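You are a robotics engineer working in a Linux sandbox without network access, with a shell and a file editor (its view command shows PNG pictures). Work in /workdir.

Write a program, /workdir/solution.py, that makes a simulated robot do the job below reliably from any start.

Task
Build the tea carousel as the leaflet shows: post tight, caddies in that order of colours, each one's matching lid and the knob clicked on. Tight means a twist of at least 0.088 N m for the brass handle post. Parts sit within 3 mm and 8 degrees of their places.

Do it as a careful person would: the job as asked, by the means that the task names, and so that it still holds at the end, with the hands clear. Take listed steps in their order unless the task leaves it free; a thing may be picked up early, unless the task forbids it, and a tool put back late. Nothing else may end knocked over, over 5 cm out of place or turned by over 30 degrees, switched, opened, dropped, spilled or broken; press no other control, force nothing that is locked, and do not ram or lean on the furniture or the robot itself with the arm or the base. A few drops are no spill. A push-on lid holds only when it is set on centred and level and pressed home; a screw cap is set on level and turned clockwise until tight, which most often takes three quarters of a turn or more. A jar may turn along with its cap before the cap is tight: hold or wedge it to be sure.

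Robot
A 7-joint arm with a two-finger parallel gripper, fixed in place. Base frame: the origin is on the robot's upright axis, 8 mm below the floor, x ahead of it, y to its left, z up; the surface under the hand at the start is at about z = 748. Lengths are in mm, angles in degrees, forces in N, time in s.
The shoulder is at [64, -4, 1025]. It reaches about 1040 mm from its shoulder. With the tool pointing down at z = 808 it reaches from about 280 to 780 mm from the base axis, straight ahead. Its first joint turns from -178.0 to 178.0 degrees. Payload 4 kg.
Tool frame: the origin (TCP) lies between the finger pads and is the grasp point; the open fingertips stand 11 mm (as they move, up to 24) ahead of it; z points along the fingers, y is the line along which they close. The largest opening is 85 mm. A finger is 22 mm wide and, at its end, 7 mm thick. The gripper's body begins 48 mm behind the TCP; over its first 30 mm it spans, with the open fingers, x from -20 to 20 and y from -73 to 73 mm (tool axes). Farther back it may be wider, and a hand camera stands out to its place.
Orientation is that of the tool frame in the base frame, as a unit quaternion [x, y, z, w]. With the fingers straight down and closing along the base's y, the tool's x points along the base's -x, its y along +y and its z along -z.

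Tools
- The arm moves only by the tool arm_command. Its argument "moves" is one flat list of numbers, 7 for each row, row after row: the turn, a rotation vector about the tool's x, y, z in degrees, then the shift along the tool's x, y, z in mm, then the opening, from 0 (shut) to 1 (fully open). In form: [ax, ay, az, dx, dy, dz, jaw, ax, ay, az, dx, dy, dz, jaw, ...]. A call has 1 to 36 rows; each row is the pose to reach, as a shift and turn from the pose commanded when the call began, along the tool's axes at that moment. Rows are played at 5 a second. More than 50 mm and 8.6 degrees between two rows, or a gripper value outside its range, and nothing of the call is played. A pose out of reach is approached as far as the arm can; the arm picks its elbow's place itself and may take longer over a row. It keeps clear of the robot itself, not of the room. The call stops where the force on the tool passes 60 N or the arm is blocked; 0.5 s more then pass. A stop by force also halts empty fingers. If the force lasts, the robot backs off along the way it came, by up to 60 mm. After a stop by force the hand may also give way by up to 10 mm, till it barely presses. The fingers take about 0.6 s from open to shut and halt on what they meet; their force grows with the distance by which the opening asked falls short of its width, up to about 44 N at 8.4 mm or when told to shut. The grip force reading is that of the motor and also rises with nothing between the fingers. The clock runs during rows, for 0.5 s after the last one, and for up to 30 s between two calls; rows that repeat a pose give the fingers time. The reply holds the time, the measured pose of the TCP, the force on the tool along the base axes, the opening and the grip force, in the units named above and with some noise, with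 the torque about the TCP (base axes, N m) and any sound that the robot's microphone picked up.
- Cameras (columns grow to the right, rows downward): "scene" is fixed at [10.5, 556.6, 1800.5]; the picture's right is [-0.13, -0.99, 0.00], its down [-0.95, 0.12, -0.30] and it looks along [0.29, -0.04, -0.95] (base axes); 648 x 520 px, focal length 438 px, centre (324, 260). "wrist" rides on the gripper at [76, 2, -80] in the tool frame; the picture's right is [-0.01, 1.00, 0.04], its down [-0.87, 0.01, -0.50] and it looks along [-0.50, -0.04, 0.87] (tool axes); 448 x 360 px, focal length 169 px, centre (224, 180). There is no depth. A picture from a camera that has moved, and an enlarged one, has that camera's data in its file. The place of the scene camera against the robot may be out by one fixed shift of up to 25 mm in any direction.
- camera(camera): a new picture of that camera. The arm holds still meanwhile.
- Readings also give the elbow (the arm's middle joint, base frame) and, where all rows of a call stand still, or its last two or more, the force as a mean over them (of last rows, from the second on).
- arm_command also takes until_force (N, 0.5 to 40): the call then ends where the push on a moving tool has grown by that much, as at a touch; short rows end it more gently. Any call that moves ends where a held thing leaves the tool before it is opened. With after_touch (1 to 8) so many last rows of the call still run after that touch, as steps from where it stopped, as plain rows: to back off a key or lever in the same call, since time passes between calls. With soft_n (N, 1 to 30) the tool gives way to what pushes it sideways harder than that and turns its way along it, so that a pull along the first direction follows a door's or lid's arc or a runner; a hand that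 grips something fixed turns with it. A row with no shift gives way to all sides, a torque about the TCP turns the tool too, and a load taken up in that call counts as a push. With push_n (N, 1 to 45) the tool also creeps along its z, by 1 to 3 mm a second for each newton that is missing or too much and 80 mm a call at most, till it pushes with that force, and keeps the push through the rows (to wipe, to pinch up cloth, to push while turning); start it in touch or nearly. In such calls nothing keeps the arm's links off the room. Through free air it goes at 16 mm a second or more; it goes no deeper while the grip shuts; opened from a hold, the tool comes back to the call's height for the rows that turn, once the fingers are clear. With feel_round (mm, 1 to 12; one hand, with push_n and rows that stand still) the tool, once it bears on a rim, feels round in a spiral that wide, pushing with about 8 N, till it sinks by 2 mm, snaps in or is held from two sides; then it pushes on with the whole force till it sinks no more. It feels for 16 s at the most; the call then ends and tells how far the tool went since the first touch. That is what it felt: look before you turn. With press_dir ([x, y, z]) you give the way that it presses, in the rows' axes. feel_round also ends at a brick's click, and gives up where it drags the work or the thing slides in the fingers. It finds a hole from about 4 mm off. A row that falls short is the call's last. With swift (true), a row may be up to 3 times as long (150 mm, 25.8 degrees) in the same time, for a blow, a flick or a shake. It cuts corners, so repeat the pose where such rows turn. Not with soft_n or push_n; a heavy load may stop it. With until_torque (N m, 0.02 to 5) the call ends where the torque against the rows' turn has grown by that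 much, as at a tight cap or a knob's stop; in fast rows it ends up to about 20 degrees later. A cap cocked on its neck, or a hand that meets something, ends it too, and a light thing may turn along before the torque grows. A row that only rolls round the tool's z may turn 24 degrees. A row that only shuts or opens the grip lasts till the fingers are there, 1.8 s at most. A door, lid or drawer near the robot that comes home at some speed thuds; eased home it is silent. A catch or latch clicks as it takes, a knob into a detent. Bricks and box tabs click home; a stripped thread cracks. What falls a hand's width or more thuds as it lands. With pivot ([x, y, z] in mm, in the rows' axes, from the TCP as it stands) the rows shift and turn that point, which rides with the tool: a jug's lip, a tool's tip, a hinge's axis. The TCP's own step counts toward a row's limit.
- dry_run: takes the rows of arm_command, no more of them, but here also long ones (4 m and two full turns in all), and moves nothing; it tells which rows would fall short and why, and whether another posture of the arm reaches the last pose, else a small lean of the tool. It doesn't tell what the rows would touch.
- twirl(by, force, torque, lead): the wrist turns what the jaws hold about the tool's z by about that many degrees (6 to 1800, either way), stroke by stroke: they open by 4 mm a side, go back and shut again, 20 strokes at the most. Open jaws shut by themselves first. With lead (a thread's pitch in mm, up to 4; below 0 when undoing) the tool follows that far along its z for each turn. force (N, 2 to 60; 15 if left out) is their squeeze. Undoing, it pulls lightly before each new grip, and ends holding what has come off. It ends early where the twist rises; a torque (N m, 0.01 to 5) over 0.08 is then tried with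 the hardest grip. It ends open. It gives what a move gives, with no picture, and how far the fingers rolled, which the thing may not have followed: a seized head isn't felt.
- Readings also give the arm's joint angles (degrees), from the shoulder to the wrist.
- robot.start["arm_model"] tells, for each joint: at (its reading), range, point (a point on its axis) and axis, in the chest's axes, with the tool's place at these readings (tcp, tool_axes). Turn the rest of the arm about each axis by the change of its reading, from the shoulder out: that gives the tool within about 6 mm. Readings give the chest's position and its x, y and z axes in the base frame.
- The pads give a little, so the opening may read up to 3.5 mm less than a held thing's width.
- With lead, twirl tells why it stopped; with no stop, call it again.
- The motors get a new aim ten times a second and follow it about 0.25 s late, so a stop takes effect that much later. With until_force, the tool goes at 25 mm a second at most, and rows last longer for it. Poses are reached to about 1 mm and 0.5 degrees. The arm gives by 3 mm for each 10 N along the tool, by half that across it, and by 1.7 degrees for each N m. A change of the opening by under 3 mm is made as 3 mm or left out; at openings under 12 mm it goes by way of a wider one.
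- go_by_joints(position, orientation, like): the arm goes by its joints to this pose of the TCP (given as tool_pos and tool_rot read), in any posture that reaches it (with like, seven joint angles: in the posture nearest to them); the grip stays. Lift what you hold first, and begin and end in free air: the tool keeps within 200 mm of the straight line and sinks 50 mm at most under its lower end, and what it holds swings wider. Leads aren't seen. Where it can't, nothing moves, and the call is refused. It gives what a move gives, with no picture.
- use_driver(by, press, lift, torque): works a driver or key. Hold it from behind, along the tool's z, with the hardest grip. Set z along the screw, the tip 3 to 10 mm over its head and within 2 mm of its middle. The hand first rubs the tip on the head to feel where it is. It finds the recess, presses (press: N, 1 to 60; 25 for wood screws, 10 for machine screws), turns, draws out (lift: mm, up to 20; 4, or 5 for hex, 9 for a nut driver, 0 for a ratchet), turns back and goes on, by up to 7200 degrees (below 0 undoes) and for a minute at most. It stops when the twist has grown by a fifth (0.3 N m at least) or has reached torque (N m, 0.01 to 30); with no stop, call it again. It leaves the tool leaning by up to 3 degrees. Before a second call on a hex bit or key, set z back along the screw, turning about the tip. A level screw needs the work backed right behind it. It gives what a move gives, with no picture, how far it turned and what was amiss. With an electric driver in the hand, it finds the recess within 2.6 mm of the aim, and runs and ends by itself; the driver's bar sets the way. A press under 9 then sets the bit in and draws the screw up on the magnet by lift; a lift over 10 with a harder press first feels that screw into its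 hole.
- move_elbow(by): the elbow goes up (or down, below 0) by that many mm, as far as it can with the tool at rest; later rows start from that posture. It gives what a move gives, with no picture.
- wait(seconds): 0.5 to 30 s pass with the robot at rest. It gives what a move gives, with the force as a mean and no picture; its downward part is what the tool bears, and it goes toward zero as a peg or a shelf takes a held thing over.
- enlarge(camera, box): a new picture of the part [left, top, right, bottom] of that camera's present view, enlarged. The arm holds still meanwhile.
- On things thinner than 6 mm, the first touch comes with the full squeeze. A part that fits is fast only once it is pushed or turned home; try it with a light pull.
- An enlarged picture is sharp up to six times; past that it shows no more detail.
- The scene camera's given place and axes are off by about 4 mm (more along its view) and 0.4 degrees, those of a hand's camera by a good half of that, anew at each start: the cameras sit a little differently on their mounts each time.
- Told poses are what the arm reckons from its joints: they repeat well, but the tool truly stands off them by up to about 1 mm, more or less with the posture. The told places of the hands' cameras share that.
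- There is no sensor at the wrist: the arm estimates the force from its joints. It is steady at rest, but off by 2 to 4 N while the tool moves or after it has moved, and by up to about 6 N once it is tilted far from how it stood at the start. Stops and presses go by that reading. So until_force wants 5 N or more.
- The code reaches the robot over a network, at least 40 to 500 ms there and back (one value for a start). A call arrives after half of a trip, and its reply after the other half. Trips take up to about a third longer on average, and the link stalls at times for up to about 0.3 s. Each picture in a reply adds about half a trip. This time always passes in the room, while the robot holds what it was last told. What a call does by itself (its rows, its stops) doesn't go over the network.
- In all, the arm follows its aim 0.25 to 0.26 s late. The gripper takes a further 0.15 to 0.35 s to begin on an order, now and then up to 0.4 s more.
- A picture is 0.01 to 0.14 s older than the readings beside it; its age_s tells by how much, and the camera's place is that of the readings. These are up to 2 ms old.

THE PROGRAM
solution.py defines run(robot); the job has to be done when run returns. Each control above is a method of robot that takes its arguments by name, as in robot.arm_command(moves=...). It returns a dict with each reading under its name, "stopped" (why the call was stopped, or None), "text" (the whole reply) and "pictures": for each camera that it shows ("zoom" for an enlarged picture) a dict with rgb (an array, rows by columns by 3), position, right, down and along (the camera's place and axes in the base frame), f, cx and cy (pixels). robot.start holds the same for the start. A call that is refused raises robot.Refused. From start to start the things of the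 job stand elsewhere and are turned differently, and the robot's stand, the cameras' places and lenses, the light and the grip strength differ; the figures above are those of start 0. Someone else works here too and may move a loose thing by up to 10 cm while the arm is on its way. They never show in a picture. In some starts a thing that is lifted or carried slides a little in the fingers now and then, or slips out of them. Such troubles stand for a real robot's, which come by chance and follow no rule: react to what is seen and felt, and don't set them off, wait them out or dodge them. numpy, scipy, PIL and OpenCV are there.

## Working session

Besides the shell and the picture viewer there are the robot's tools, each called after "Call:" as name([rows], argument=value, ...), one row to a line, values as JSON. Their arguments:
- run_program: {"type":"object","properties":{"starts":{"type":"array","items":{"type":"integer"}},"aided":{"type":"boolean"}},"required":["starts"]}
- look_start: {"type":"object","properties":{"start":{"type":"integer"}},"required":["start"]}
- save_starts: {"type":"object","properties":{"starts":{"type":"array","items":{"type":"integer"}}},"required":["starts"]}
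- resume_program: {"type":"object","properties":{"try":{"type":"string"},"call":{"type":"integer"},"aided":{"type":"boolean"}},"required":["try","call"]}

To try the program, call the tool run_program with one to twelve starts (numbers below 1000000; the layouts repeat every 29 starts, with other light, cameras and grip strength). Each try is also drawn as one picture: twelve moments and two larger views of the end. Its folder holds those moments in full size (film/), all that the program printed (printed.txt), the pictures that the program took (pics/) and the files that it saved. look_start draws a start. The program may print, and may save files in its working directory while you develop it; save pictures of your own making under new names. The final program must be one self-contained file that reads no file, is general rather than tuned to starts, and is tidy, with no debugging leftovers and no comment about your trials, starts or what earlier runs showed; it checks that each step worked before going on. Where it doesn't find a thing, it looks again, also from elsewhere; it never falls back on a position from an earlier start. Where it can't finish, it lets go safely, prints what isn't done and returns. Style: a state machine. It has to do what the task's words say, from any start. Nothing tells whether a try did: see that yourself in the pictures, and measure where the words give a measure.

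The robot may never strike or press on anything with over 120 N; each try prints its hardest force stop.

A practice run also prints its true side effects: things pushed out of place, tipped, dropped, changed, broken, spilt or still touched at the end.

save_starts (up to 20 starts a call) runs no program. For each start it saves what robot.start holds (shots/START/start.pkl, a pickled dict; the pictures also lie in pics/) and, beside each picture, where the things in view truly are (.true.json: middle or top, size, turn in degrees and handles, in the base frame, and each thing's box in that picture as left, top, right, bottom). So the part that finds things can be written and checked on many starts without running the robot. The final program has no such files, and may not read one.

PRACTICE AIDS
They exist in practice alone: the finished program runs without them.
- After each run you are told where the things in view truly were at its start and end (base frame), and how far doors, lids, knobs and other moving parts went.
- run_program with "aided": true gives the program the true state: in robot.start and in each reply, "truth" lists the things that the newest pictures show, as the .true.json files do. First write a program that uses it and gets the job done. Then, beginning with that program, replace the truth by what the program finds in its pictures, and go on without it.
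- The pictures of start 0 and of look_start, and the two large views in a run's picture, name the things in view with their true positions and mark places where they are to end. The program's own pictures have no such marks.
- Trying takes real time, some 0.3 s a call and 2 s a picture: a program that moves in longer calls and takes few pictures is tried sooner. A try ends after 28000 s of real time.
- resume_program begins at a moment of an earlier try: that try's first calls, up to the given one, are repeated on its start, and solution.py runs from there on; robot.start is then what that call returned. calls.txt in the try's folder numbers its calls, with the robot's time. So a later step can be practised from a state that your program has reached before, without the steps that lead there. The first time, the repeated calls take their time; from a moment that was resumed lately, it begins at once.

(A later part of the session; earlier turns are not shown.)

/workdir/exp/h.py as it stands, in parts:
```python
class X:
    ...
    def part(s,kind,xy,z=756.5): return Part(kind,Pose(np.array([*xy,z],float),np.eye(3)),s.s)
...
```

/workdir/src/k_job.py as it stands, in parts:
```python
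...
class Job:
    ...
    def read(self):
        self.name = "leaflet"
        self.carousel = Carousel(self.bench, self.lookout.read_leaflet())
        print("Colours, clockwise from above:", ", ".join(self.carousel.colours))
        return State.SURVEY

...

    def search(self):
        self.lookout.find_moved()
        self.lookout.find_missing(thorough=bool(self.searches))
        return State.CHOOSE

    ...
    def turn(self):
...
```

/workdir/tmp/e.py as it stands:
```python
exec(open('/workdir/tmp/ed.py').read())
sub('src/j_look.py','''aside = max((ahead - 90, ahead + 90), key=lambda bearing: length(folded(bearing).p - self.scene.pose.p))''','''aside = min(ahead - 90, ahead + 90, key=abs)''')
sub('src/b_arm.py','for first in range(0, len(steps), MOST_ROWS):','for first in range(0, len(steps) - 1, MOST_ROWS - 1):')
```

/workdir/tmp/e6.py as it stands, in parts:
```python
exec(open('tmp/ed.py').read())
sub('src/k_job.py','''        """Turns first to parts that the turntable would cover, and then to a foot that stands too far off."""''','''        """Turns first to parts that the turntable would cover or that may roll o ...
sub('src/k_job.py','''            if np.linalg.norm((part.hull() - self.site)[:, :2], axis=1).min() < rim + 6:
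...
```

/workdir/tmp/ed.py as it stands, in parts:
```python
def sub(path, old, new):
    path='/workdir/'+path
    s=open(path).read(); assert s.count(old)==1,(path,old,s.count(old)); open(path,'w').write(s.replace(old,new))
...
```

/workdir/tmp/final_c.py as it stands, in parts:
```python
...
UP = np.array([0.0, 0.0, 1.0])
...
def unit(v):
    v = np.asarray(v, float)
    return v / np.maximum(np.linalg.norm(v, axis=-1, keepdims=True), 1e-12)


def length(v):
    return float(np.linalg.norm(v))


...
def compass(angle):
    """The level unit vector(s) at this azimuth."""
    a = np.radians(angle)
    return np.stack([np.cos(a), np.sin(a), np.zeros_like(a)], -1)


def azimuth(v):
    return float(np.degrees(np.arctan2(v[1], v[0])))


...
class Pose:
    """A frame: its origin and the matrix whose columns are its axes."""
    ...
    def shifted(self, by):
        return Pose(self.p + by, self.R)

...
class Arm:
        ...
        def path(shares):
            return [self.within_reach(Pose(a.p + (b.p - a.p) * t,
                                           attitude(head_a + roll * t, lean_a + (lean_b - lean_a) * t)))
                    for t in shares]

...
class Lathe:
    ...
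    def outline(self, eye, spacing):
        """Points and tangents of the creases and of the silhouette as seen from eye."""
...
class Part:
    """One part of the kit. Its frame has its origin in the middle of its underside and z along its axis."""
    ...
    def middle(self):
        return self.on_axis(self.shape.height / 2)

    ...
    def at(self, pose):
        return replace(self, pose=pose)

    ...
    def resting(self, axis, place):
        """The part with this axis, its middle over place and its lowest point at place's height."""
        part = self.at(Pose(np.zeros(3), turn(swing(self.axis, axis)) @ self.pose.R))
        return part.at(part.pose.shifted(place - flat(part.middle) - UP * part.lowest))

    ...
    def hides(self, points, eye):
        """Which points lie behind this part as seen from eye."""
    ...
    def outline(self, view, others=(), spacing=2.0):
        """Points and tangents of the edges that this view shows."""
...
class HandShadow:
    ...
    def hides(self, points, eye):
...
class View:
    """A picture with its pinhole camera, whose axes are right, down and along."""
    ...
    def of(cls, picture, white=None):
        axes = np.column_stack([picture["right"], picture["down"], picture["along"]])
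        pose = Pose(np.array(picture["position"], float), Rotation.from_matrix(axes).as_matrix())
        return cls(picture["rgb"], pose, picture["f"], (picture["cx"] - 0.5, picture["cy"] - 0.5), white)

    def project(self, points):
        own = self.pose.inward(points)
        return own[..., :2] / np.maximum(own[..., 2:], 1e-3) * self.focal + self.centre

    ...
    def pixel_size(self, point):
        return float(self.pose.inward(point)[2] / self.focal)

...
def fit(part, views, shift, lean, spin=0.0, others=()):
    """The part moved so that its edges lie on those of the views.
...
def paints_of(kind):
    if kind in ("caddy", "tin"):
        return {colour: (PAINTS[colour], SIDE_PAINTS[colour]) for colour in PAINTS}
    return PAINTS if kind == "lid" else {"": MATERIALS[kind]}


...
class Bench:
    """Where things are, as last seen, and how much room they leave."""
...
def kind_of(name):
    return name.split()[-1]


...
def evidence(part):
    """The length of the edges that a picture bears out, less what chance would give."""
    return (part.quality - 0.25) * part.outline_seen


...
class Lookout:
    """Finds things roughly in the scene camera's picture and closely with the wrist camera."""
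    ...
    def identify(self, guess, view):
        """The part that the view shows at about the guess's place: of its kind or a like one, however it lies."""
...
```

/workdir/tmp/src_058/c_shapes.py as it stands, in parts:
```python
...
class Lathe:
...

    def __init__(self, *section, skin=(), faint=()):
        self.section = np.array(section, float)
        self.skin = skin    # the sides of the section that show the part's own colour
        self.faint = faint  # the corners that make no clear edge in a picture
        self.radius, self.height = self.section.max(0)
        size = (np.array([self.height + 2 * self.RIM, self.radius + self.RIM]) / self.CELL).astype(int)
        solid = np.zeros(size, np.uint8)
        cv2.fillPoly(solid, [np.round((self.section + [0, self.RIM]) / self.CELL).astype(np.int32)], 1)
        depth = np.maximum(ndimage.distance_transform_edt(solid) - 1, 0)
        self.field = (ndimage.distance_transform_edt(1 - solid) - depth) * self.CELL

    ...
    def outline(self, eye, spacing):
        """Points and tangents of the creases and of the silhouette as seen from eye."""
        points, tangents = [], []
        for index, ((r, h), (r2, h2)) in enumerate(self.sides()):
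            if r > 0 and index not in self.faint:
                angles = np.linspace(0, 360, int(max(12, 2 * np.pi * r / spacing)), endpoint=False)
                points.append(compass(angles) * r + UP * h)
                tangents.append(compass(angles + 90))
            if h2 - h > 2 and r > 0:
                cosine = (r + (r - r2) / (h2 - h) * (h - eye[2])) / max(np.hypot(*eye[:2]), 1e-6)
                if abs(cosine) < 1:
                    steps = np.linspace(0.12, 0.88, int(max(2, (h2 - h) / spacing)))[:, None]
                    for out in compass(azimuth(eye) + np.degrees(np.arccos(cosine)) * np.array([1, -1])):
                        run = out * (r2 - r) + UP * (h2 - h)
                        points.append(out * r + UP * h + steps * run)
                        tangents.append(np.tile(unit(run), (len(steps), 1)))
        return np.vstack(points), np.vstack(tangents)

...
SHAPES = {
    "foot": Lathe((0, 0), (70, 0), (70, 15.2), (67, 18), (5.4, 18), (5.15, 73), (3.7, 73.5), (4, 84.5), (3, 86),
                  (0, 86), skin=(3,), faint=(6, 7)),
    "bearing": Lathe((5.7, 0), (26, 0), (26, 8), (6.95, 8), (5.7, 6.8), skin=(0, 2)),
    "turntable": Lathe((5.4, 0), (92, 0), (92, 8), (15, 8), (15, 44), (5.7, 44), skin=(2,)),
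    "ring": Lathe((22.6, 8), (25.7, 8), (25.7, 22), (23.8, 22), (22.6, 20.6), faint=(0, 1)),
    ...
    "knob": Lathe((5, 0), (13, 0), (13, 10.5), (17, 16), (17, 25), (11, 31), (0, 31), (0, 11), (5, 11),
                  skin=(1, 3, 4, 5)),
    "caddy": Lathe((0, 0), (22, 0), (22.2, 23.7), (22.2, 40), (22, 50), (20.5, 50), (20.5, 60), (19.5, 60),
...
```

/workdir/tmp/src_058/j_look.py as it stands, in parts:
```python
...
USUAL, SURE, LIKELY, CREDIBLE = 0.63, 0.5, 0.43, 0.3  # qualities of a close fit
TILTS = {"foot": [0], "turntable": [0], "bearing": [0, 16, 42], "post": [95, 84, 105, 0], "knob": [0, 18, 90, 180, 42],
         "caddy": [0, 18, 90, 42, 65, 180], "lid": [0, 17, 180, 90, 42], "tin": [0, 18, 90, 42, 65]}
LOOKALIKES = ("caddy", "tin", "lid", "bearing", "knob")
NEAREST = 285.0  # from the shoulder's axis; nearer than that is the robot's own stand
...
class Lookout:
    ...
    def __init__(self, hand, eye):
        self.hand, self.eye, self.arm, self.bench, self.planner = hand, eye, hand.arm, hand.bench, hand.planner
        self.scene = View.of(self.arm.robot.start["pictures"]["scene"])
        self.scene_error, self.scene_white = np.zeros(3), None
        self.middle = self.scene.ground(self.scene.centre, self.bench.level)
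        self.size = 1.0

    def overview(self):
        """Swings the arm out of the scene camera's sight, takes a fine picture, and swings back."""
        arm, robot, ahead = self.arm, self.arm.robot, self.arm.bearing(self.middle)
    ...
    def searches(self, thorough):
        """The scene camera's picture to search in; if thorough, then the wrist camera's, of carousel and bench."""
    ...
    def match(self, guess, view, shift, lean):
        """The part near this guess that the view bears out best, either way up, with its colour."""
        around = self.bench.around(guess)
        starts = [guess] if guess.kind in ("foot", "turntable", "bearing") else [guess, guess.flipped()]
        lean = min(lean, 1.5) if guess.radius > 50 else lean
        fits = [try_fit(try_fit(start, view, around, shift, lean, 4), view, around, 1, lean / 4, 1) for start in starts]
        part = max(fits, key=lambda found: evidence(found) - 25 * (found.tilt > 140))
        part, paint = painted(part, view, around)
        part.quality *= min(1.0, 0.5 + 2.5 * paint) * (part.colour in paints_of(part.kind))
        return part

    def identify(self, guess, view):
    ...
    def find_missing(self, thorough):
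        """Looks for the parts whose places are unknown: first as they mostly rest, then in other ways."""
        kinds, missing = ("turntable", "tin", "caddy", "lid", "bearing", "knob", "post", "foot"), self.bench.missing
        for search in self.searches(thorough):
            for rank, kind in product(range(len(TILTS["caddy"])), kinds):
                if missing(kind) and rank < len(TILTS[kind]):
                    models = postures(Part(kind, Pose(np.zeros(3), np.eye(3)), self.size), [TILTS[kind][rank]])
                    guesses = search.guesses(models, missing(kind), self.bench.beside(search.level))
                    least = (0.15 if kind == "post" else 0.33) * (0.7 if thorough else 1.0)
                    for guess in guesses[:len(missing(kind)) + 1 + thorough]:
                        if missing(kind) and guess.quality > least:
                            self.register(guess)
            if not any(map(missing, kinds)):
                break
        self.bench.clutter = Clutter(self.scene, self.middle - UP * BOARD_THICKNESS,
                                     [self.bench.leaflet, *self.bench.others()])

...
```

```bash
cd /workdir && cat src/d_view.py src/e_eye.py
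```

```text
# ---------------------------------------------------------------- pictures

def sample(image, pixels):
    """The image's values at these (column, row) places."""
    grid = np.asarray(pixels, np.float32).reshape(-1, 2)
    count = len(grid)
    padded = np.zeros((-(-max(count, 1) // 1024) * 1024, 2), np.float32)
    padded[:count] = grid
    values = cv2.remap(image, padded.reshape(-1, 1024, 2), None, cv2.INTER_LINEAR, borderMode=cv2.BORDER_REPLICATE)
    return values.reshape(-1, *image.shape[2:])[:count].reshape(*np.shape(pixels)[:-1], *image.shape[2:])


class View:
    """A picture with its pinhole camera, whose axes are right, down and along."""

    def __init__(self, rgb, pose, focal, centre, white=None):
        self.rgb, self.pose, self.focal, self.centre = np.asarray(rgb, np.float32), pose, focal, np.array(centre)
        self.blinds = ()
        self.gain = 1.0  # on the quality of fits, to make up for a dull camera
        pixels = self.rgb[::4, ::4].reshape(-1, 3)
        palest = pixels[pixels.min(1) >= np.percentile(pixels.min(1), 92)]
        self.white = np.median(palest, 0) if white is None else white
        self.span = np.array(self.rgb.shape[1::-1])
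        log = np.log(cv2.GaussianBlur(self.rgb, (0, 0), 0.7) + 25.0)
        self.tones = cv2.transform(log, np.array([[0.35, 0.45, 0.2], [1.0, -1.0, 0.0], [0.35, 0.35, -0.7]]))
        smooth = cv2.blur(self.tones, (1, 5))[::4]
        rise = np.linalg.norm(smooth[:, 2:] - smooth[:, :-2], axis=2) / 2
        self.grain = max(0.003, 2.8 * float(np.percentile(rise[rise > 0] if rise.any() else rise, 25)))

    @classmethod
    def of(cls, picture, white=None):
        axes = np.column_stack([picture["right"], picture["down"], picture["along"]])
        pose = Pose(np.array(picture["position"], float), Rotation.from_matrix(axes).as_matrix())
        return cls(picture["rgb"], pose, picture["f"], (picture["cx"] - 0.5, picture["cy"] - 0.5), white)

    def project(self, points):
        own = self.pose.inward(points)
        return own[..., :2] / np.maximum(own[..., 2:], 1e-3) * self.focal + self.centre

    def covers(self, points, border=3):
        pixels = self.project(points)
        return np.all((pixels > border) & (pixels < self.span - 1 - border), -1)

    def shows(self, points, things):
        """Which points are in the picture and not behind these things."""
        seen = self.covers(points)
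        for thing in (*things, *self.blinds):
            seen[seen] = ~thing.hides(points[seen], self.pose.p)
        return seen

    def rays(self, pixels):
        level = (np.asarray(pixels, float) - self.centre) / self.focal
        return np.concatenate([level, np.ones_like(level[..., :1])], -1) @ self.pose.R.T

    def ground(self, pixels, z):
        rays = self.rays(pixels)
        return self.pose.p + rays * (z - self.pose.p[2]) / np.minimum(rays[..., 2:], -1e-3)

    def box_round(self, points):
        """The box to enlarge so that it shows these points, six times at the most."""
        pixels = np.clip(self.project(points), 0, self.span)
        low, high = pixels.min(0), pixels.max(0)
        half = self.span / 2 * np.clip(np.max((high - low) / self.span), 1 / 6, 1)
        middle = np.clip((low + high) / 2, half, self.span - half)
        return [float(v) for v in (*(middle - half), *(middle + half))]

    def pixel_size(self, point):
        return float(self.pose.inward(point)[2] / self.focal)

    def colours(self, points):
        return sample(self.rgb, self.project(points)) / self.white

    def normals(self, points, tangents):
        along = unit(self.project(points + 0.1 * tangents) - self.project(points))
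        return np.column_stack([-along[:, 1], along[:, 0]])

    def strokes(self):
        """For each pixel, how clear an edge runs through it (0 to 1), as a vector at twice the angle of its normal."""
        def doubled(tone):
            dx, dy = (cv2.Sobel(tone, cv2.CV_32F, *order, scale=1 / 8) for order in ((1, 0), (0, 1)))
            return np.dstack([dx * dx - dy * dy, 2 * dx * dy])

        strokes = doubled(self.tones[..., 0])
        for channel in (1, 2):
            strokes += doubled(self.tones[..., channel])
        rise = np.sqrt(np.hypot(strokes[..., 0], strokes[..., 1])) + 1e-6
        sharp = np.maximum(rise - cv2.GaussianBlur(rise, (0, 0), 2.0) - 0.3 * self.grain, 0)
        strokes *= (sharp / (sharp + self.grain) / rise ** 2)[..., None]
        return strokes

    def edges_near(self, pixels, normals, reach, most=8):
        """For each pixel, the offsets along its normal of the clearest edges that run its way, and their weights."""
        offsets = np.arange(-reach - 2, reach + 3.0)
        along = np.column_stack([normals[:, 1], -normals[:, 0]])
        lines = pixels[:, None] + offsets[:, None] * normals[:, None]
        strips = np.array([sample(self.tones, lines + along[:, None] * t) for t in (-2.4, -1.2, 0, 1.2, 2.4)])
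        mean = strips.mean(0)
        rise = np.linalg.norm(mean[:, 2:] - mean[:, :-2], axis=2) / 2
        askew = np.linalg.norm(strips[4] - strips[0], axis=2)[:, 2:-2] / 4.8
        left, mid, right = rise[:, :-2], rise[:, 1:-1], rise[:, 2:]
        weight = np.clip((mid - self.grain) / (mid + self.grain), 0, 1) * (mid > left) * (mid >= right)
        weight *= np.clip(1.6 - 2.0 * askew / (mid + 1e-6), 0, 1)
        place = offsets[2:-2] + 0.5 * (left - right) / np.minimum(left - 2 * mid + right, -1e-9) * (weight > 0)
        best = np.argsort(-weight, 1)[:, :most]
        return np.take_along_axis(place, best, 1), np.take_along_axis(weight, best, 1)


class Trace:
    """A part's expected edges in a view, with the picture's edges near them."""

    def __init__(self, part, view, others, reach, pivot):
        self.view = view
        self.pixel = view.pixel_size(part.middle)
        self.spacing = max(part.extent / 22, 3 * self.pixel)
        self.points, tangents = part.outline(view, others, self.spacing)
        if len(self.points) < 12:
            raise Setback(f"the {part.name} is out of sight")
        self.pixels, self.normals = view.project(self.points), view.normals(self.points, tangents)
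        self.offsets, self.weights = view.edges_near(self.pixels, self.normals, int(reach / self.pixel) + 3)
        by_shift = np.column_stack([np.sum((view.project(self.points + 0.01 * e) - self.pixels) * self.normals, 1)
                                    for e in np.eye(3)]) / 0.01
        self.slopes = np.hstack([by_shift, np.radians(np.cross(self.points - pivot, by_shift))])

    def agreement(self, changes, blur):
        """For changes of pose (shift, turn), how well each picture edge lies on its expected edge."""
        misses = self.offsets - (changes @ self.slopes.T)[..., None]
        return self.weights * np.maximum(0, 1 - (misses / (2.2 * max(0.7, blur / self.pixel))) ** 2) ** 2

    def pairs(self, change, blur):
        """The offset and weight of the best picture edge for each expected edge."""
        agreement = self.agreement(change, blur)
        best = np.arange(len(agreement)), agreement.argmax(1)
        return self.offsets[best], agreement[best]


def fit(part, views, shift, lean, spin=0.0, others=()):
    """The part moved so that its edges lie on those of the views.

    shift (one value or three), lean and spin tell how unsure its pose is beforehand.
    """
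    spread = np.maximum([*np.broadcast_to(shift, 3), lean, lean, spin if part.tilt < 40 else lean], 1e-4)
    chance = np.random.default_rng(0)
    moved = np.zeros(6)
    doubt = float(spread[:3].max() + np.radians(spread[3:].max()) * part.extent * 0.7)
    for share in (1.0, 0.4, 0.12, 0.0):
        traces = [Trace(part, view, others, 2.2 * share * doubt + 0.5, part.middle) for view in views]
        change, blur = np.zeros(6), 0.25 * share * doubt
        if share * doubt > 0.3:
            cloud = chance.normal(size=(300, 6)) * spread * max(share, 0.3)
            cloud[0] = 0
            for _ in range(5):
                merit = np.mean([t.agreement(cloud, blur).max(2).mean(1) for t in traces], 0)
                merit -= 0.002 * np.sum(((cloud + moved) / spread) ** 2, 1)
                elite = cloud[np.argsort(-merit)[:24]]
                mixes = chance.normal(size=(200, len(elite))) / np.sqrt(len(elite))
                cloud = np.vstack([elite, elite[chance.integers(8, size=200)] + 0.7 * mixes @ (elite - elite.mean(0))])
                blur *= 0.75
            change = cloud[0]
        for _ in range(6):
            matrix, pull = np.diag(4 / spread ** 2), -4 * moved / spread ** 2
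            for trace in traces:
                offsets, weights = trace.pairs(change, blur)
                matrix = matrix + trace.slopes.T @ (trace.slopes * weights[:, None])
                pull = pull + trace.slopes.T @ (offsets * weights)
            change, blur = np.linalg.solve(matrix, pull), blur * 0.8
        moved += change
        part = part.at(part.pose.turned(change[3:], part.middle).shifted(change[:3]))
        part.quality = float(np.mean([t.pairs(change, 0.15)[1].mean() * t.view.gain for t in traces]))
        part.outline_seen = sum(len(t.points) * t.spacing for t in traces)
    return part


def stitch(whole, tiles, times):
    """One large picture from enlarged tiles, each brought to the exposure of the whole picture."""
    rough = cv2.resize(np.asarray(whole["rgb"], np.float32), None, fx=times, fy=times)
    large = dict(whole, rgb=rough.copy(), f=whole["f"] * times, cx=whole["cx"] * times, cy=whole["cy"] * times)
    for tile in tiles:
        k = large["f"] / tile["f"]
        onto = np.array([[k, 0, large["cx"] - 0.5 - k * (tile["cx"] - 0.5)],
                         [0, k, large["cy"] - 0.5 - k * (tile["cy"] - 0.5)]])
        rgb, span = np.asarray(tile["rgb"], np.float32), rough.shape[1::-1]
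        inside = cv2.warpAffine(np.ones(rgb.shape[:2], np.uint8), onto, span, flags=cv2.INTER_NEAREST) > 0
        fine = cv2.warpAffine(rgb, onto, span, borderMode=cv2.BORDER_REPLICATE)[inside]
        for channel in range(3):
            ranked = [np.sort(values[::7, channel]) + 1 for values in (fine, rough[inside])]
            fine[:, channel] *= np.average(ranked[1] / ranked[0], weights=ranked[0] ** 2 * (ranked[0] < 240) + 1e-6)
        large["rgb"][inside] = fine
    return large

class HandCamera:
    """Close pictures from the wrist camera, with its measured mounting error taken out."""

    def __init__(self, arm):
        self.arm = arm
        self.plain = View.of(arm.robot.camera(camera="wrist")["pictures"]["wrist"])
        self.told = Pose(arm.pose.inward(self.plain.pose.p), arm.pose.R.T @ self.plain.pose.R)
        self.error = np.zeros(6)
        self.white = None
        self.gain = 1.0

    def place(self, tool, error=None):
        error = self.error if error is None else error
        return Pose(tool.outward(self.told.p + error[:3]), tool.R @ turn(error[3:]) @ self.told.R)

    def foresee(self, tool, opening):
        """What the camera would cover from this pose of the tool (a view with no new picture)."""
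        view = copy(self.plain)
        view.pose, view.blinds = self.place(tool), (HandShadow(tool, opening, 1.5),)
        return view

    def picture(self, points, margin):
        """A picture enlarged round these points."""
        whole = self.foresee(self.arm.pose, self.arm.width)
        around = np.reshape(points, (-1, 1, 3)) + margin * np.vstack([np.eye(3), -np.eye(3)]) @ whole.pose.R.T
        box = whole.box_round(around.reshape(-1, 3))
        view = View.of(self.arm.robot.enlarge(camera="wrist", box=box)["pictures"]["zoom"], self.white)
        view.pose, view.blinds, view.gain = whole.pose, whole.blinds, self.gain
        return view

    def calibrate(self, shots):
        """Finds the mounting error and the kit's size from (tool pose, view, fitted part) of one level part at rest.

        Gives the part, and how far the views still disagree.
        """
        matches = []
        for tool, view, part in shots:
            trace = Trace(part, view, (), 1.0, part.middle)
            offsets, weights = trace.pairs(np.zeros(6), 0.2)
            level = (trace.points - part.pose.p) @ turn(swing(part.axis, UP)).T / part.size
            matches.append((tool, copy(view), level, trace.pixels + trace.normals * offsets[:, None], trace.normals,
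                            np.sqrt(weights / max(weights.sum(), 1.0)) * trace.pixel))

        def misses(x):
            found = []
            for tool, view, level, pixels, normals, weights in matches:
                view.pose = self.place(tool, x[:6])
                points = x[6:9] + level @ turn([*x[10:], 0]).T * x[9]
                found.append(np.sum((view.project(points) - pixels) * normals, 1) * weights)
            return np.concatenate(found)

        def with_prior(x):
            return np.concatenate([misses(x) / 0.06, x[:3] / 3.0, x[3:6] / 0.6, [(x[9] - 1) / 0.1], x[10:] / 0.1])

        part = shots[-1][2]
        x = least_squares(with_prior, [*self.error, *part.pose.p, part.size, 0, 0], x_scale="jac").x
        self.error = x[:6]
        return replace(part, pose=Pose(x[6:9], np.eye(3)), size=float(x[9])), length(misses(x)) / np.sqrt(len(shots))
```

```bash
cd /workdir && export OMP_NUM_THREADS=1 && cat > tmp/kn.py <<'EOF'
import sys,glob,os,json,time
for f in sorted(glob.glob('src/*.py')): exec(open(f).read())
from PIL import Image, ImageDraw
def pic(f):
    j=json.load(open(f[:-4]+'.json')); j['rgb']=np.array(Image.open(f).convert('RGB')); return j
def overlay(v,parts,size=380,text=''):
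    c=v.project(parts[0].middle); h=parts[0].extent*1.35/v.pixel_size(parts[0].middle); k=size/2/h
    im=Image.fromarray(np.uint8(np.clip(255*(v.rgb/255)**0.6,0,255))).transform((size,size),Image.AFFINE,(1/k,0,c[0]+.5-h,0,1/k,c[1]+.5-h),Image.BICUBIC); d=ImageDraw.Draw(im)
    for p in parts:
        for x,y in (v.project(p.outline(v,(),1.5)[0])-c+h)*k: d.ellipse((x-.6,y-.6,x+.6,y+.6),fill=(0,255,255))
    d.text((3,3),text,fill=(255,255,0)); return im
def sheet(ims,cols,out='tmp/a.png'):
    w,h=ims[0].size; m=Image.new('RGB',(w*cols,h*((len(ims)+cols-1)//cols)))
    for k,i in enumerate(ims): m.paste(i,(k%cols*w,k//cols*h))
    m.save(out)
def lookout(level):
    L=Lookout.__new__(Lookout); L.bench=Bench(); L.bench.level=level; L.bench.kit=['knob']; return L
EOF
cat > tmp/k1.py <<'EOF'
exec(open('tmp/kn.py').read())
L=lookout(746); ims=[]
for n in (70,73,76,815,819,821,823,1180):
    v=View.of(pic(f'runs/058_start1042/pics/{n:03d}_zoom.png')); 
    g=Part('knob',Pose(np.array([414,785,737.]),np.eye(3)),0.95); t=time.time()
    p=L.identify(g,v); s=f'{n} q{p.quality:.2f} e{evidence(p):.0f} need{2*p.extent:.0f} tilt{p.tilt:.0f} az{azimuth(p.axis):.0f} {p.middle.round()}'; print(s,v.grain,p.outline_seen,time.time()-t)
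    ims.append(overlay(v,[p],text=s))
sheet(ims,4)
EOF
python3 tmp/k1.py
```

```text
70 q0.24 e-4 need44 tilt85 az43 [412. 778. 755.] 0.007798540499061346 302.99202464794064 3.597747325897217
73 q0.24 e-3 need44 tilt14 az78 [416. 786. 756.] 0.007772852014750242 341.7352671439068 3.6449294090270996
76 q0.23 e-6 need44 tilt43 az-160 [420. 787. 755.] 0.006798531301319599 264.0597048676004 3.061875820159912
815 q0.23 e-6 need44 tilt84 az43 [412. 778. 756.] 0.007653095200657844 303.98544112219616 3.3270421028137207
819 q0.21 e-11 need44 tilt85 az43 [411. 779. 755.] 0.00752695994451642 301.00519169942953 3.316267490386963
821 q0.20 e-11 need44 tilt42 az-166 [416. 787. 759.] 0.008117128815501928 223.5187067074972 3.462761402130127
823 q0.40 e54 need44 tilt74 az36 [417. 787. 754.] 0.007936079893261195 365.5772625260398 3.6667847633361816
1180 q0.19 e-13 need44 tilt40 az-159 [414. 787. 761.] 0.007835401035845279 215.57137491345284 3.7126193046569824
```

View /workdir/tmp/a.png

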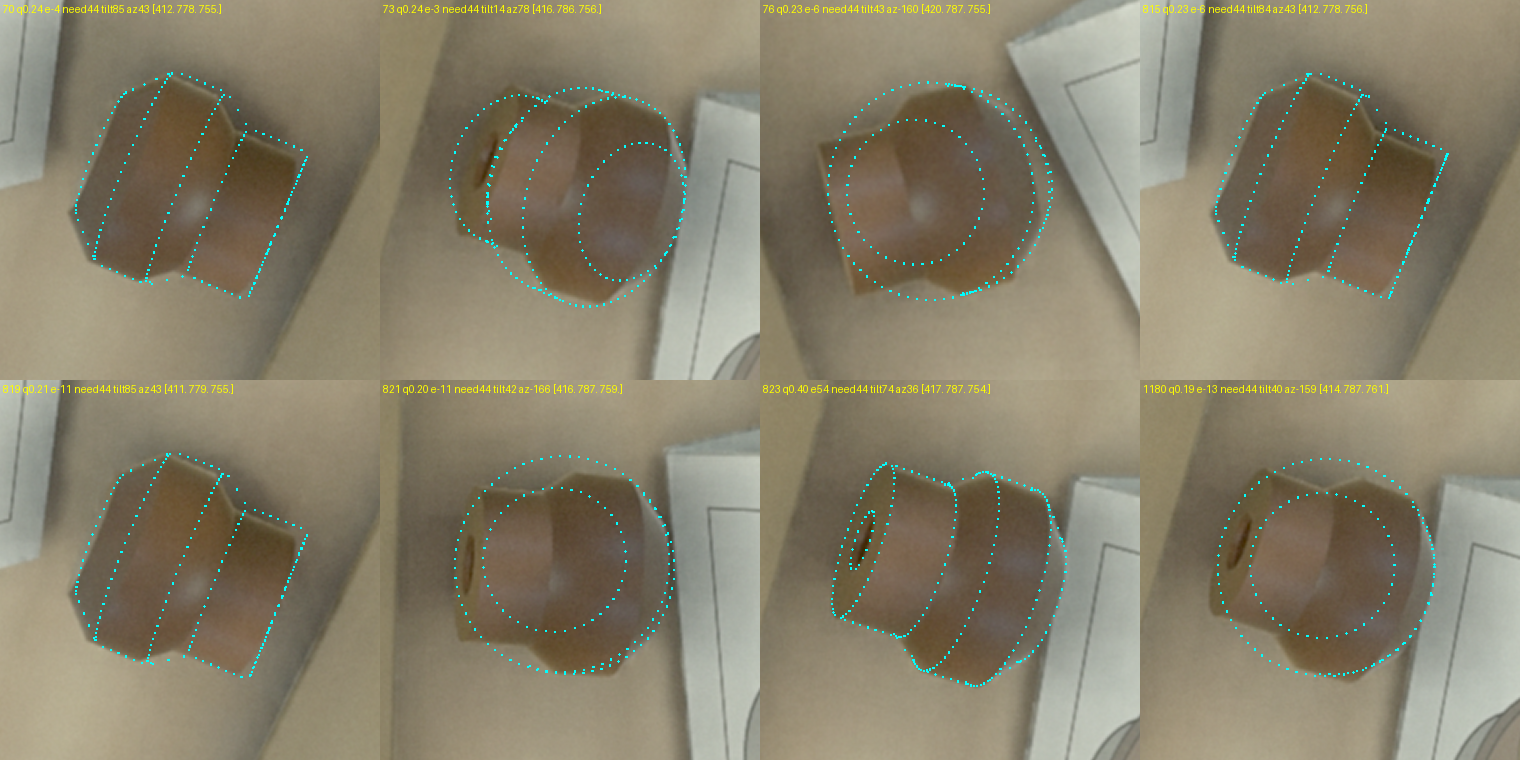

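```bash
cd /workdir && export OMP_NUM_THREADS=1; python3 - <<'EOF'
import json
j=json.load(open('shots/1016/pics/000_scene.true.json'))
print(str(j)[:900])
EOF
cat > tmp/k2.py <<'EOF'
exec(open('tmp/kn.py').read())
from scipy.optimize import minimize
S=0.95
def sec(x): return [(5,0),(x[0],0),(x[1],x[2]),(x[3],x[4]),(x[5],x[6]),(x[7],x[8]),(0,x[8]),(0,11),(5,11)]
x=np.array([13,13,10.5,17,16,17,25,11,31.])
V=[View.of(pic(f'runs/058_start1042/pics/{n:03d}_zoom.png')) for n in (70,76,819,821,823,1180)]
def sil(p,v):
    pts,tan=p.outline(v,(),1.0); n=np.cross(unit(pts-v.pose.p),tan); far=pts+unit(pts-v.pose.p)*60
    keep=~(p.hides(far+n*1.3,v.pose.p)&p.hides(far-n*1.3,v.pose.p)); return pts[keep],tan[keep]
P=[]
for v in V:
    best=[]
    for c in ([417,787,754],[412,778,755],[419,786,754]):
        g=Part('knob',Pose(np.zeros(3),np.eye(3)),S).resting(turn(compass(38+90.)*76)@UP,np.zeros(3)); g=g.at(g.pose.shifted(c-g.middle))
        best.append(fit(fit(g,[v],3,4,4),[v],1,1,1))
    P.append(max(best,key=evidence)); print(P[-1].quality,P[-1].tilt,P[-1].middle)
sheet([overlay(v,[p],500) for v,p in zip(V,P)],3)
EOF
python3 tmp/k2.py
```

```text
{'time_s': 0.0, 'things': [{'name': 'marble carousel foot', 'centre': [558.0, 206.0, 803.0], 'size': [148.0, 148.0, 91.0], 'yaw': -87.0, 'tilt': 0, 'foot_top_z': [757.0, 848.0], 'box': [264, 190, 335, 259]}, {'name': 'steel bearing', 'centre': [432.0, 581.0, 753.0], 'size': [55.0, 55.0, 8.0], 'yaw': 100.0, 'tilt': 0, 'foot_top_z': [748.0, 757.0], 'box': [119, 316, 148, 344]}, {'name': 'wooden turntable', 'centre': [623.0, 419.0, 780.0], 'size': [194.0, 194.0, 46.0], 'yaw': -55.0, 'tilt': 0, 'foot_top_z': [757.0, 804.0], 'box': [147, 179, 241, 267]}, {'name': 'red tea caddy', 'centre': [675.0, -31.0, 789.0], 'size': [46.0, 46.0, 63.0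], 'yaw': -8.0, 'tilt': 0, 'foot_top_z': [757.0, 820.0], 'box': [380, 127, 405, 160]}, {'name': 'yellow tea caddy', 'centre': [625.0, -189.0, 780.0], 'size': [46.0, 46.0, 63.0], 'yaw': -97.0, 'tilt': 0, 'foot_top_z': [748.0, 812.0], 'box': [458, 132, 472, 164]
0.3965327438915503 74.42029949258277 [411.38137037 782.61641675 750.57555949]
0.3677372434529924 75.413822295469 [418.37757542 785.30939107 752.58487224]
0.41380664341161494 74.29825488055046 [411.15572337 782.80618437 750.69211454]
0.4066761895223383 74.31254421448514 [417.6056295  786.59806554 753.61986978]
0.40495591518354973 74.16661296076576 [417.16913504 787.28054794 753.85098283]
0.40550216736007505 74.14840512004233 [417.19892053 787.37703167 753.95790778]
```

View /workdir/tmp/a.png

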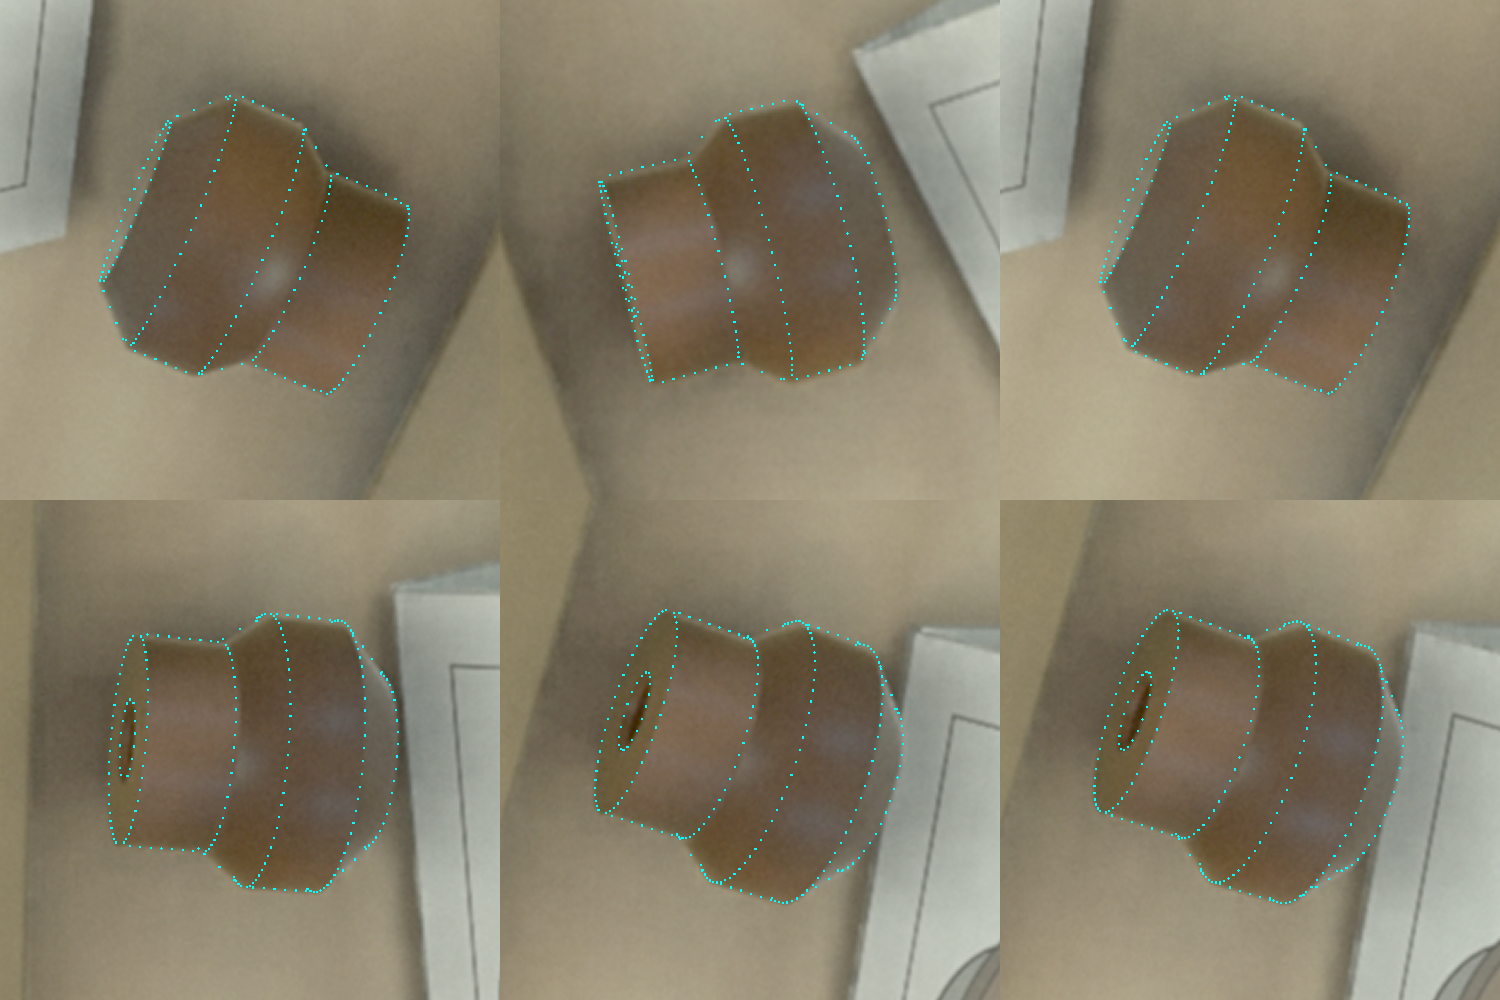

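```bash
cd /workdir && export OMP_NUM_THREADS=1; cat > tmp/e1.py <<'EOF'
exec(open('tmp/ed.py').read())
sub('src/c_shapes.py','''skin=(), faint=()):''','''skin=(), faint=(), blunt=()):''')
sub('src/c_shapes.py','''        self.radius, self.height = self''','''        self.blunt = blunt  # the corners that make one only where they stand out against what is behind
        self.radius, self.height = self''')
sub('src/c_shapes.py','''endpoint=False)
                points.append''','''endpoint=False)
                if index in self.blunt:
                    before, after = (rise * (compass(angles) @ eye - r) - run * (eye[2] - h)
                                     for run, rise in np.diff(self.section[index - 1:index + 2], axis=0))
                    angles = angles[before * after < 0]
                points.append''')
sub('src/c_shapes.py','''skin=(1, 3, 4, 5)),''','''skin=(1, 3, 4, 5), blunt=(3, 4)),''')
sub('src/j_look.py','''TILTS = {"foot": [0], "turntable": [0], "bearing": [0, 16, 42], "post": [95, 84, 105, 0], "knob": [0, 18, 90, 180, 42],
         "caddy": [0, 18, 90, 42, 65, 180], "lid": [0, 17, 180, 90, 42], "tin": [0, 18, 90, 42, 65]}''','''TILTS = {"foot": [0], "turntable": [0], "bearing": [0, 16, 42], "post": [95, 84, 105, 0],
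         "knob": [0, 18, 75, 90, 180, 50], "caddy": [0, 18, 90, 42, 65, 180], "lid": [0, 17, 180, 90, 42],
         "tin": [0, 18, 90, 42, 65]}''')
EOF
python3 tmp/e1.py
cat > tmp/k3.py <<'EOF'
exec(open('tmp/kn.py').read())
K={1043:((278,636,764),(198,527,903),.97),1041:((-16,651,756),(242,660,910),1.08),1040:((151,635,760),(300,635,901),.985),1039:((149,641,770),(377,600,902),.935),1038:((66,677,772),(269,580,912),.985),1037:((96,563,764),(248,637,900),.95),1035:((357,554,756),(615,375,909),1.07),1034:((254,318,769),(370,502,909),.975),1016:((416,280,774),(563,207,925),1.055)}
ims=[]; R=[]
for r,(a,b,S) in K.items():
  J=[(f,json.load(open(f[:-4]+'.json'))) for f in sorted(glob.glob(f'runs/058_start{r}/pics/*_zoom.png'))]
  for w,P in enumerate((a,b)):
    got=0
    for f,j in J:
        d=np.array(P)-j['position']; z=d@j['along']; u=d@j['right']/z*j['f']+j['cx']; vv=d@j['down']/z*j['f']+j['cy']; W,H=Image.open(f).size
        if j['position'][2]>1500 or z<0 or abs(u-W/2)>W*.08 or abs(vv-H/2)>H*.1 or j['f']<500: continue
        v=View.of(pic(f)); g=Part('knob',Pose(np.array(P)-UP*15.5*S,np.eye(3)),S); out=[]
        for bl in ((),(3,),(3,4)):
            SHAPES['knob'].blunt=bl; out.append(fit(fit(g,[v],(2.5,2.5,4),7,4),[v],1,1.75,1))
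        if out[0].quality>.3:
            print(r,w,os.path.basename(f)[:3],' | '.join(f'q{p.quality:.2f} e{evidence(p):3.0f} t{p.tilt:4.1f} d{length(p.middle-out[0].middle):.1f}' for p in out)); got+=1; R.append([[p.quality,evidence(p),p.tilt] for p in out])
            if got==2: break
print(np.mean(R,0).round(2),np.max(R,0).round(2),np.min(R,0).round(2))
L=lookout(746)
for n in (70,73,76,815,819,821,823,1180):
    v=View.of(pic(f'runs/058_start1042/pics/{n:03d}_zoom.png')); s=''
    for bl in ((),(3,),(3,4)):
        SHAPES['knob'].blunt=bl
        p=L.identify(Part('knob',Pose(np.array([414,785,737.]),np.eye(3)),0.95),v); s+=f' | q{p.quality:.2f} e{evidence(p):.0f} tilt{p.tilt:.0f} az{azimuth(p.axis):.0f}'
    print(n,s)
EOF
python3 tmp/k3.py; sed -n 1,200p src/d_zfind.py | grep -n "def postures" -A12
```

```text
1043 0 075 q0.60 e 98 t 0.5 d0.0 | q0.61 e 98 t 0.5 d0.0 | q0.60 e 80 t 0.5 d0.1
1043 0 276 q0.53 e 78 t 0.2 d0.0 | q0.54 e 78 t 0.2 d0.0 | q0.53 e 62 t 0.3 d0.0
1043 1 293 q0.55 e101 t 0.4 d0.0 | q0.56 e 95 t 0.4 d0.1 | q0.58 e 80 t 0.2 d0.2
1043 1 591 q0.59 e115 t 0.3 d0.0 | q0.60 e109 t 0.3 d0.0 | q0.63 e 94 t 0.2 d0.1
1041 0 069 q0.68 e119 t 0.3 d0.0 | q0.69 e118 t 0.3 d0.0 | q0.68 e 96 t 0.3 d0.1
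1041 0 301 q0.63 e 99 t 0.1 d0.0 | q0.64 e 98 t 0.1 d0.0 | q0.63 e 80 t 0.0 d0.0
1041 1 319 q0.57 e104 t 0.3 d0.0 | q0.58 e 99 t 0.3 d0.2 | q0.61 e 86 t 0.4 d0.3
1041 1 748 q0.58 e107 t 0.3 d0.0 | q0.60 e102 t 0.3 d0.1 | q0.62 e 88 t 0.3 d0.2
1040 0 070 q0.75 e139 t 0.3 d0.0 | q0.75 e138 t 0.3 d0.0 | q0.75 e112 t 0.3 d0.1
1040 0 299 q0.65 e105 t 0.3 d0.0 | q0.66 e104 t 0.3 d0.0 | q0.70 e 94 t 0.4 d0.1
1040 1 318 q0.55 e 98 t 0.2 d0.0 | q0.56 e 94 t 0.2 d0.1 | q0.57 e 79 t 0.2 d0.2
1040 1 646 q0.63 e124 t 0.1 d0.0 | q0.63 e117 t 0.1 d0.0 | q0.62 e 92 t 0.1 d0.1
1039 0 077 q0.77 e145 t 0.1 d0.0 | q0.78 e144 t 0.1 d0.0 | q0.78 e119 t 0.1 d0.0
1039 0 338 q0.77 e137 t 0.3 d0.0 | q0.77 e134 t 0.3 d0.0 | q0.78 e112 t 0.4 d0.1
1039 1 356 q0.61 e123 t 0.3 d0.0 | q0.62 e118 t 0.3 d0.0 | q0.63 e 96 t 0.4 d0.1
1039 1 836 q0.66 e141 t 0.3 d0.0 | q0.67 e134 t 0.3 d0.1 | q0.68 e110 t 0.4 d0.1
1038 0 076 q0.72 e130 t 0.1 d0.0 | q0.73 e130 t 0.1 d0.0 | q0.74 e111 t 0.1 d0.0
1038 0 333 q0.77 e140 t 0.3 d0.0 | q0.77 e138 t 0.3 d0.0 | q0.79 e117 t 0.3 d0.0
1038 1 351 q0.63 e125 t 0.1 d0.0 | q0.64 e117 t 0.1 d0.0 | q0.65 e 96 t 0.1 d0.2
1038 1 700 q0.63 e126 t 0.2 d0.0 | q0.64 e120 t 0.2 d0.0 | q0.64 e 96 t 0.4 d0.1
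1037 0 076 q0.76 e141 t 0.1 d0.0 | q0.77 e140 t 0.1 d0.0 | q0.77 e115 t 0.1 d0.0
1037 0 289 q0.74 e134 t 0.1 d0.0 | q0.75 e133 t 0.1 d0.0 | q0.76 e113 t 0.1 d0.0
1037 1 309 q0.57 e108 t 0.1 d0.0 | q0.59 e105 t 0.1 d0.1 | q0.60 e 88 t 0.2 d0.2
1037 1 642 q0.62 e126 t 0.3 d0.0 | q0.62 e118 t 0.3 d0.0 | q0.63 e 99 t 0.4 d0.0
1035 0 073 q0.64 e107 t 0.3 d0.0 | q0.64 e107 t 0.3 d0.0 | q0.63 e 85 t 0.3 d0.0
1035 0 321 q0.54 e 75 t 0.0 d0.0 | q0.55 e 74 t 0.0 d0.0 | q0.54 e 59 t 0.1 d0.1
1035 1 338 q0.57 e107 t 0.2 d0.0 | q0.60 e106 t 0.1 d0.1 | q0.61 e 88 t 0.1 d0.3
1035 1 891 q0.57 e102 t 0.1 d0.0 | q0.57 e 96 t 0.1 d0.0 | q0.60 e 86 t 0.1 d0.0
1034 0 072 q0.51 e 72 t 0.2 d0.0 | q0.52 e 72 t 0.3 d0.0 | q0.51 e 59 t 0.3 d0.0
1034 0 273 q0.61 e 98 t 0.2 d0.0 | q0.62 e 98 t 0.1 d0.0 | q0.61 e 79 t 0.2 d0.0
1034 1 292 q0.37 e 39 t 0.6 d0.0 | q0.37 e 38 t 0.6 d0.0 | q0.36 e 27 t 0.7 d0.2
1034 1 565 q0.49 e 80 t 0.4 d0.0 | q0.51 e 78 t 0.4 d0.0 | q0.51 e 65 t 0.5 d0.1
1016 0 082 q0.78 e146 t 0.1 d0.0 | q0.79 e144 t 0.1 d0.0 | q0.81 e124 t 0.1 d0.0
1016 0 350 q0.79 e146 t 0.2 d0.0 | q0.80 e145 t 0.2 d0.0 | q0.80 e120 t 0.2 d0.1
1016 1 368 q0.64 e123 t 0.3 d0.0 | q0.65 e118 t 0.2 d0.0 | q0.64 e 91 t 0.3 d0.1
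1016 1 646 q0.64 e126 t 0.2 d0.0 | q0.64 e119 t 0.2 d0.0 | q0.64 e 95 t 0.2 d0.1
[[  0.63 113.41   0.23]
 [  0.64 110.43   0.23]
 [  0.64  91.49   0.26]] [[  0.79 146.01   0.57]
 [  0.8  144.95   0.57]
 [  0.81 124.19   0.68]] [[3.700e-01 3.897e+01 4.000e-02]
 [3.700e-01 3.786e+01 4.000e-02]
 [3.600e-01 2.745e+01 3.000e-02]]
70  | q0.24 e-4 tilt85 az43 | q0.45 e48 tilt74 az36 | q0.48 e44 tilt74 az35
73  | q0.39 e52 tilt74 az36 | q0.45 e63 tilt74 az36 | q0.44 e49 tilt74 az36
76  | q0.38 e40 tilt73 az36 | q0.44 e50 tilt73 az36 | q0.44 e41 tilt73 az36
815  | q0.41 e46 tilt74 az36 | q0.48 e55 tilt74 az36 | q0.48 e43 tilt78 az38
819  | q0.21 e-11 tilt85 az43 | q0.48 e55 tilt74 az36 | q0.51 e51 tilt74 az36
821  | q0.41 e55 tilt74 az36 | q0.47 e65 tilt74 az36 | q0.45 e50 tilt74 az36
823  | q0.40 e56 tilt74 az36 | q0.46 e65 tilt74 az36 | q0.44 e49 tilt74 az36
1180  | q0.40 e56 tilt74 az36 | q0.46 e65 tilt74 az36 | q0.44 e51 tilt74 az36
41:def postures(part, tilts):
42-    """The part at the origin in each way that it may rest at these tilts."""
43-    if part.kind == "turntable":
44-        return [part.at(Pose(np.zeros(3), turn(UP * yaw))) for yaw in np.arange(0.0, 60.0, 5.0)]
45-    counts = [max(1, round((60 if part.kind == "post" else 30) * np.sin(np.radians(tilt)))) for tilt in tilts]
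46-    return [part.resting(turn(hinge * tilt) @ UP, np.zeros(3))
47-            for tilt, count in zip(tilts, counts) for hinge in compass(np.arange(count) * 360.0 / count)]
48-
49-
50-def overlap(a, b):
51-    """Whether two loose parts could not both be where they are said to be."""
52-    for one, other in ((a, b), (b, a)):
53-        x, y, z = one.pose.inward(other.middle + 0.6 * (other.hull() - other.middle)).T
```

```bash
cd /workdir && export OMP_NUM_THREADS=1 && cat > tmp/e1.py <<'EOF'
exec(open('tmp/ed.py').read())
sub('src/c_shapes.py','''blunt=(3, 4)),''','''blunt=(3,)),''')
sub('src/j_look.py','''        self.size = 1.0

''','''        self.size = 1.0
        self.elusive = set()  # the kinds that a thorough search has missed; less is asked of their pictures

''')
sub('src/j_look.py','''(part.colour in paints_of(part.kind))
''','''(part.colour in paints_of(part.kind))
        part.quality *= 1.2 if part.kind in self.elusive else 1.0
''')
sub('src/k_job.py','''    def search(self):
''','''    def search(self):
        self.lookout.elusive.update(kind_of(name) for name, count in self.searches.items() if count > 1)
''')
EOF
python3 tmp/e1.py
cat > tmp/tilts.py <<'EOF'
import json,glob,collections
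L=collections.defaultdict(lambda:collections.defaultdict(list))
for f in glob.glob('shots/*/pics/000_scene.true.json'):
    n=int(f.split('/')[1]); T=json.load(open(f))['things']
    k=', '.join(f"{t['name'].split()[0][:3]} {t['name'].split()[-1]} {round(t['tilt']/5)*5}" for t in T if (t['tilt']>25 and 'post' not in t['name']) or ('post' in t['name'] and not 75<t['tilt']<112))
    L[n%29][k].append(n)
for l in sorted(L): print(l,{k:(v if len(v)<4 else len(v)) for k,v in L[l].items()})
EOF
python3 tmp/tilts.py; python3 build.py exp/full.py
```

```text
0 {'': 6}
1 {'': 6}
2 {'': 6}
3 {'gre caddy 55': [3, 293], 'gre caddy 75': 4}
4 {'': 6}
5 {'': 6}
6 {'': 6}
7 {'red caddy 65': [1022, 326], 'red caddy 90': 4}
8 {'red caddy 90, whi caddy 90': 4, 'red caddy 90': [327, 1023]}
9 {'': 6}
10 {'': 6}
11 {'red caddy 90': 4, '': [330, 1026]}
12 {'': 6}
13 {'': 6}
15 {'': 6}
16 {'gre caddy 90, bra post 0': [1031]}
17 {'': [1032]}
18 {'blu caddy 90, bla caddy 45': [1033]}
19 {'': [1034]}
20 {'': [1035]}
28 {'': [57]}
```

Call:
save_starts(starts=[1036,1037,1038,1039,1040,1041,1042,1065,1066,1067,1068,1069,1070,1071,1072,1100,1129,1158])

```text
shots/1036: start.pkl, pics/000_scene.true.json, pics/000_wrist.true.json
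shots/1037: start.pkl, pics/000_scene.true.json, pics/000_wrist.true.json
shots/1038: start.pkl, pics/000_scene.true.json, pics/000_wrist.true.json
shots/1039: start.pkl, pics/000_scene.true.json, pics/000_wrist.true.json
shots/1040: start.pkl, pics/000_scene.true.json, pics/000_wrist.true.json
shots/1041: start.pkl, pics/000_scene.true.json, pics/000_wrist.true.json
shots/1042: start.pkl, pics/000_scene.true.json, pics/000_wrist.true.json
shots/1065: start.pkl, pics/000_scene.true.json, pics/000_wrist.true.json
shots/1066: start.pkl, pics/000_scene.true.json, pics/000_wrist.true.json
shots/1067: start.pkl, pics/000_scene.true.json, pics/000_wrist.true.json
shots/1068: start.pkl, pics/000_scene.true.json, pics/000_wrist.true.json
shots/1069: start.pkl, pics/000_scene.true.json, pics/000_wrist.true.json
shots/1070: start.pkl, pics/000_scene.true.json, pics/000_wrist.true.json
shots/1071: start.pkl, pics/000_scene.true.json, pics/000_wrist.true.json
shots/1072: start.pkl, pics/000_scene.true.json, pics/000_wrist.true.json
shots/1100: start.pkl, pics/000_scene.true.json, pics/000_wrist.true.json
shots/1129: start.pkl, pics/000_scene.true.json, pics/000_wrist.true.json
shots/1158: start.pkl, pics/000_scene.true.json, pics/000_wrist.true.json
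```

```bash
cd /workdir && python3 tmp/tilts.py | tail -9
```

```text
20 {'': [1035]}
21 {'': [1065, 1036]}
22 {'': [1037, 1066]}
23 {'whi caddy 90': [1067], 'whi caddy 65': [1038]}
24 {'red caddy 90': [1039], '': [1068]}
25 {'': [1040, 1069]}
26 {'bla caddy 90': [1070, 1041]}
27 {'woo knob 120': 4, 'woo knob 75': [1042]}
28 {'': [57, 1072]}
```

```bash
cd /workdir && export OMP_NUM_THREADS=1 && cat > tmp/e1.py <<'EOF'
exec(open('tmp/ed.py').read())
sub('src/j_look.py','''[0, 18, 75, 90, 180, 50]''','''[0, 18, 75, 95, 120, 180, 48]''')
sub('src/j_look.py','''product(range(len(TILTS["caddy"])), kinds)''','''product(range(max(map(len, TILTS.values()))), kinds)''')
EOF
python3 tmp/e1.py; python3 build.py exp/full.py; python3 tmp/endcheck.py 058_start1043 058_start1041 058_start1040 058_start1039 058_start1038 058_start1037 058_start1035 058_start1034 058_start1016
```

```text
058_start1043 Colours, clockwise from above: red, yellow, green, black, white, blue
058_start1041 Colours, clockwise from above: green, yellow, red, black, white, blue
058_start1040 Colours, clockwise from above: green, yellow, blue, black, white, red
058_start1039 Colours, clockwise from above: green, yellow, blue, black, white, red
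058_start1038 Colours, clockwise from above: blue, yellow, green, black, white, red
058_start1037 Colours, clockwise from above: blue, yellow, green, black, white, red
058_start1035 Colours, clockwise from above: red, yellow, green, black, white, blue
058_start1034 Colours, clockwise from above: red, yellow, blue, black, white, green
058_start1016 Colours, clockwise from above: green, yellow, red, black, white, blue
```

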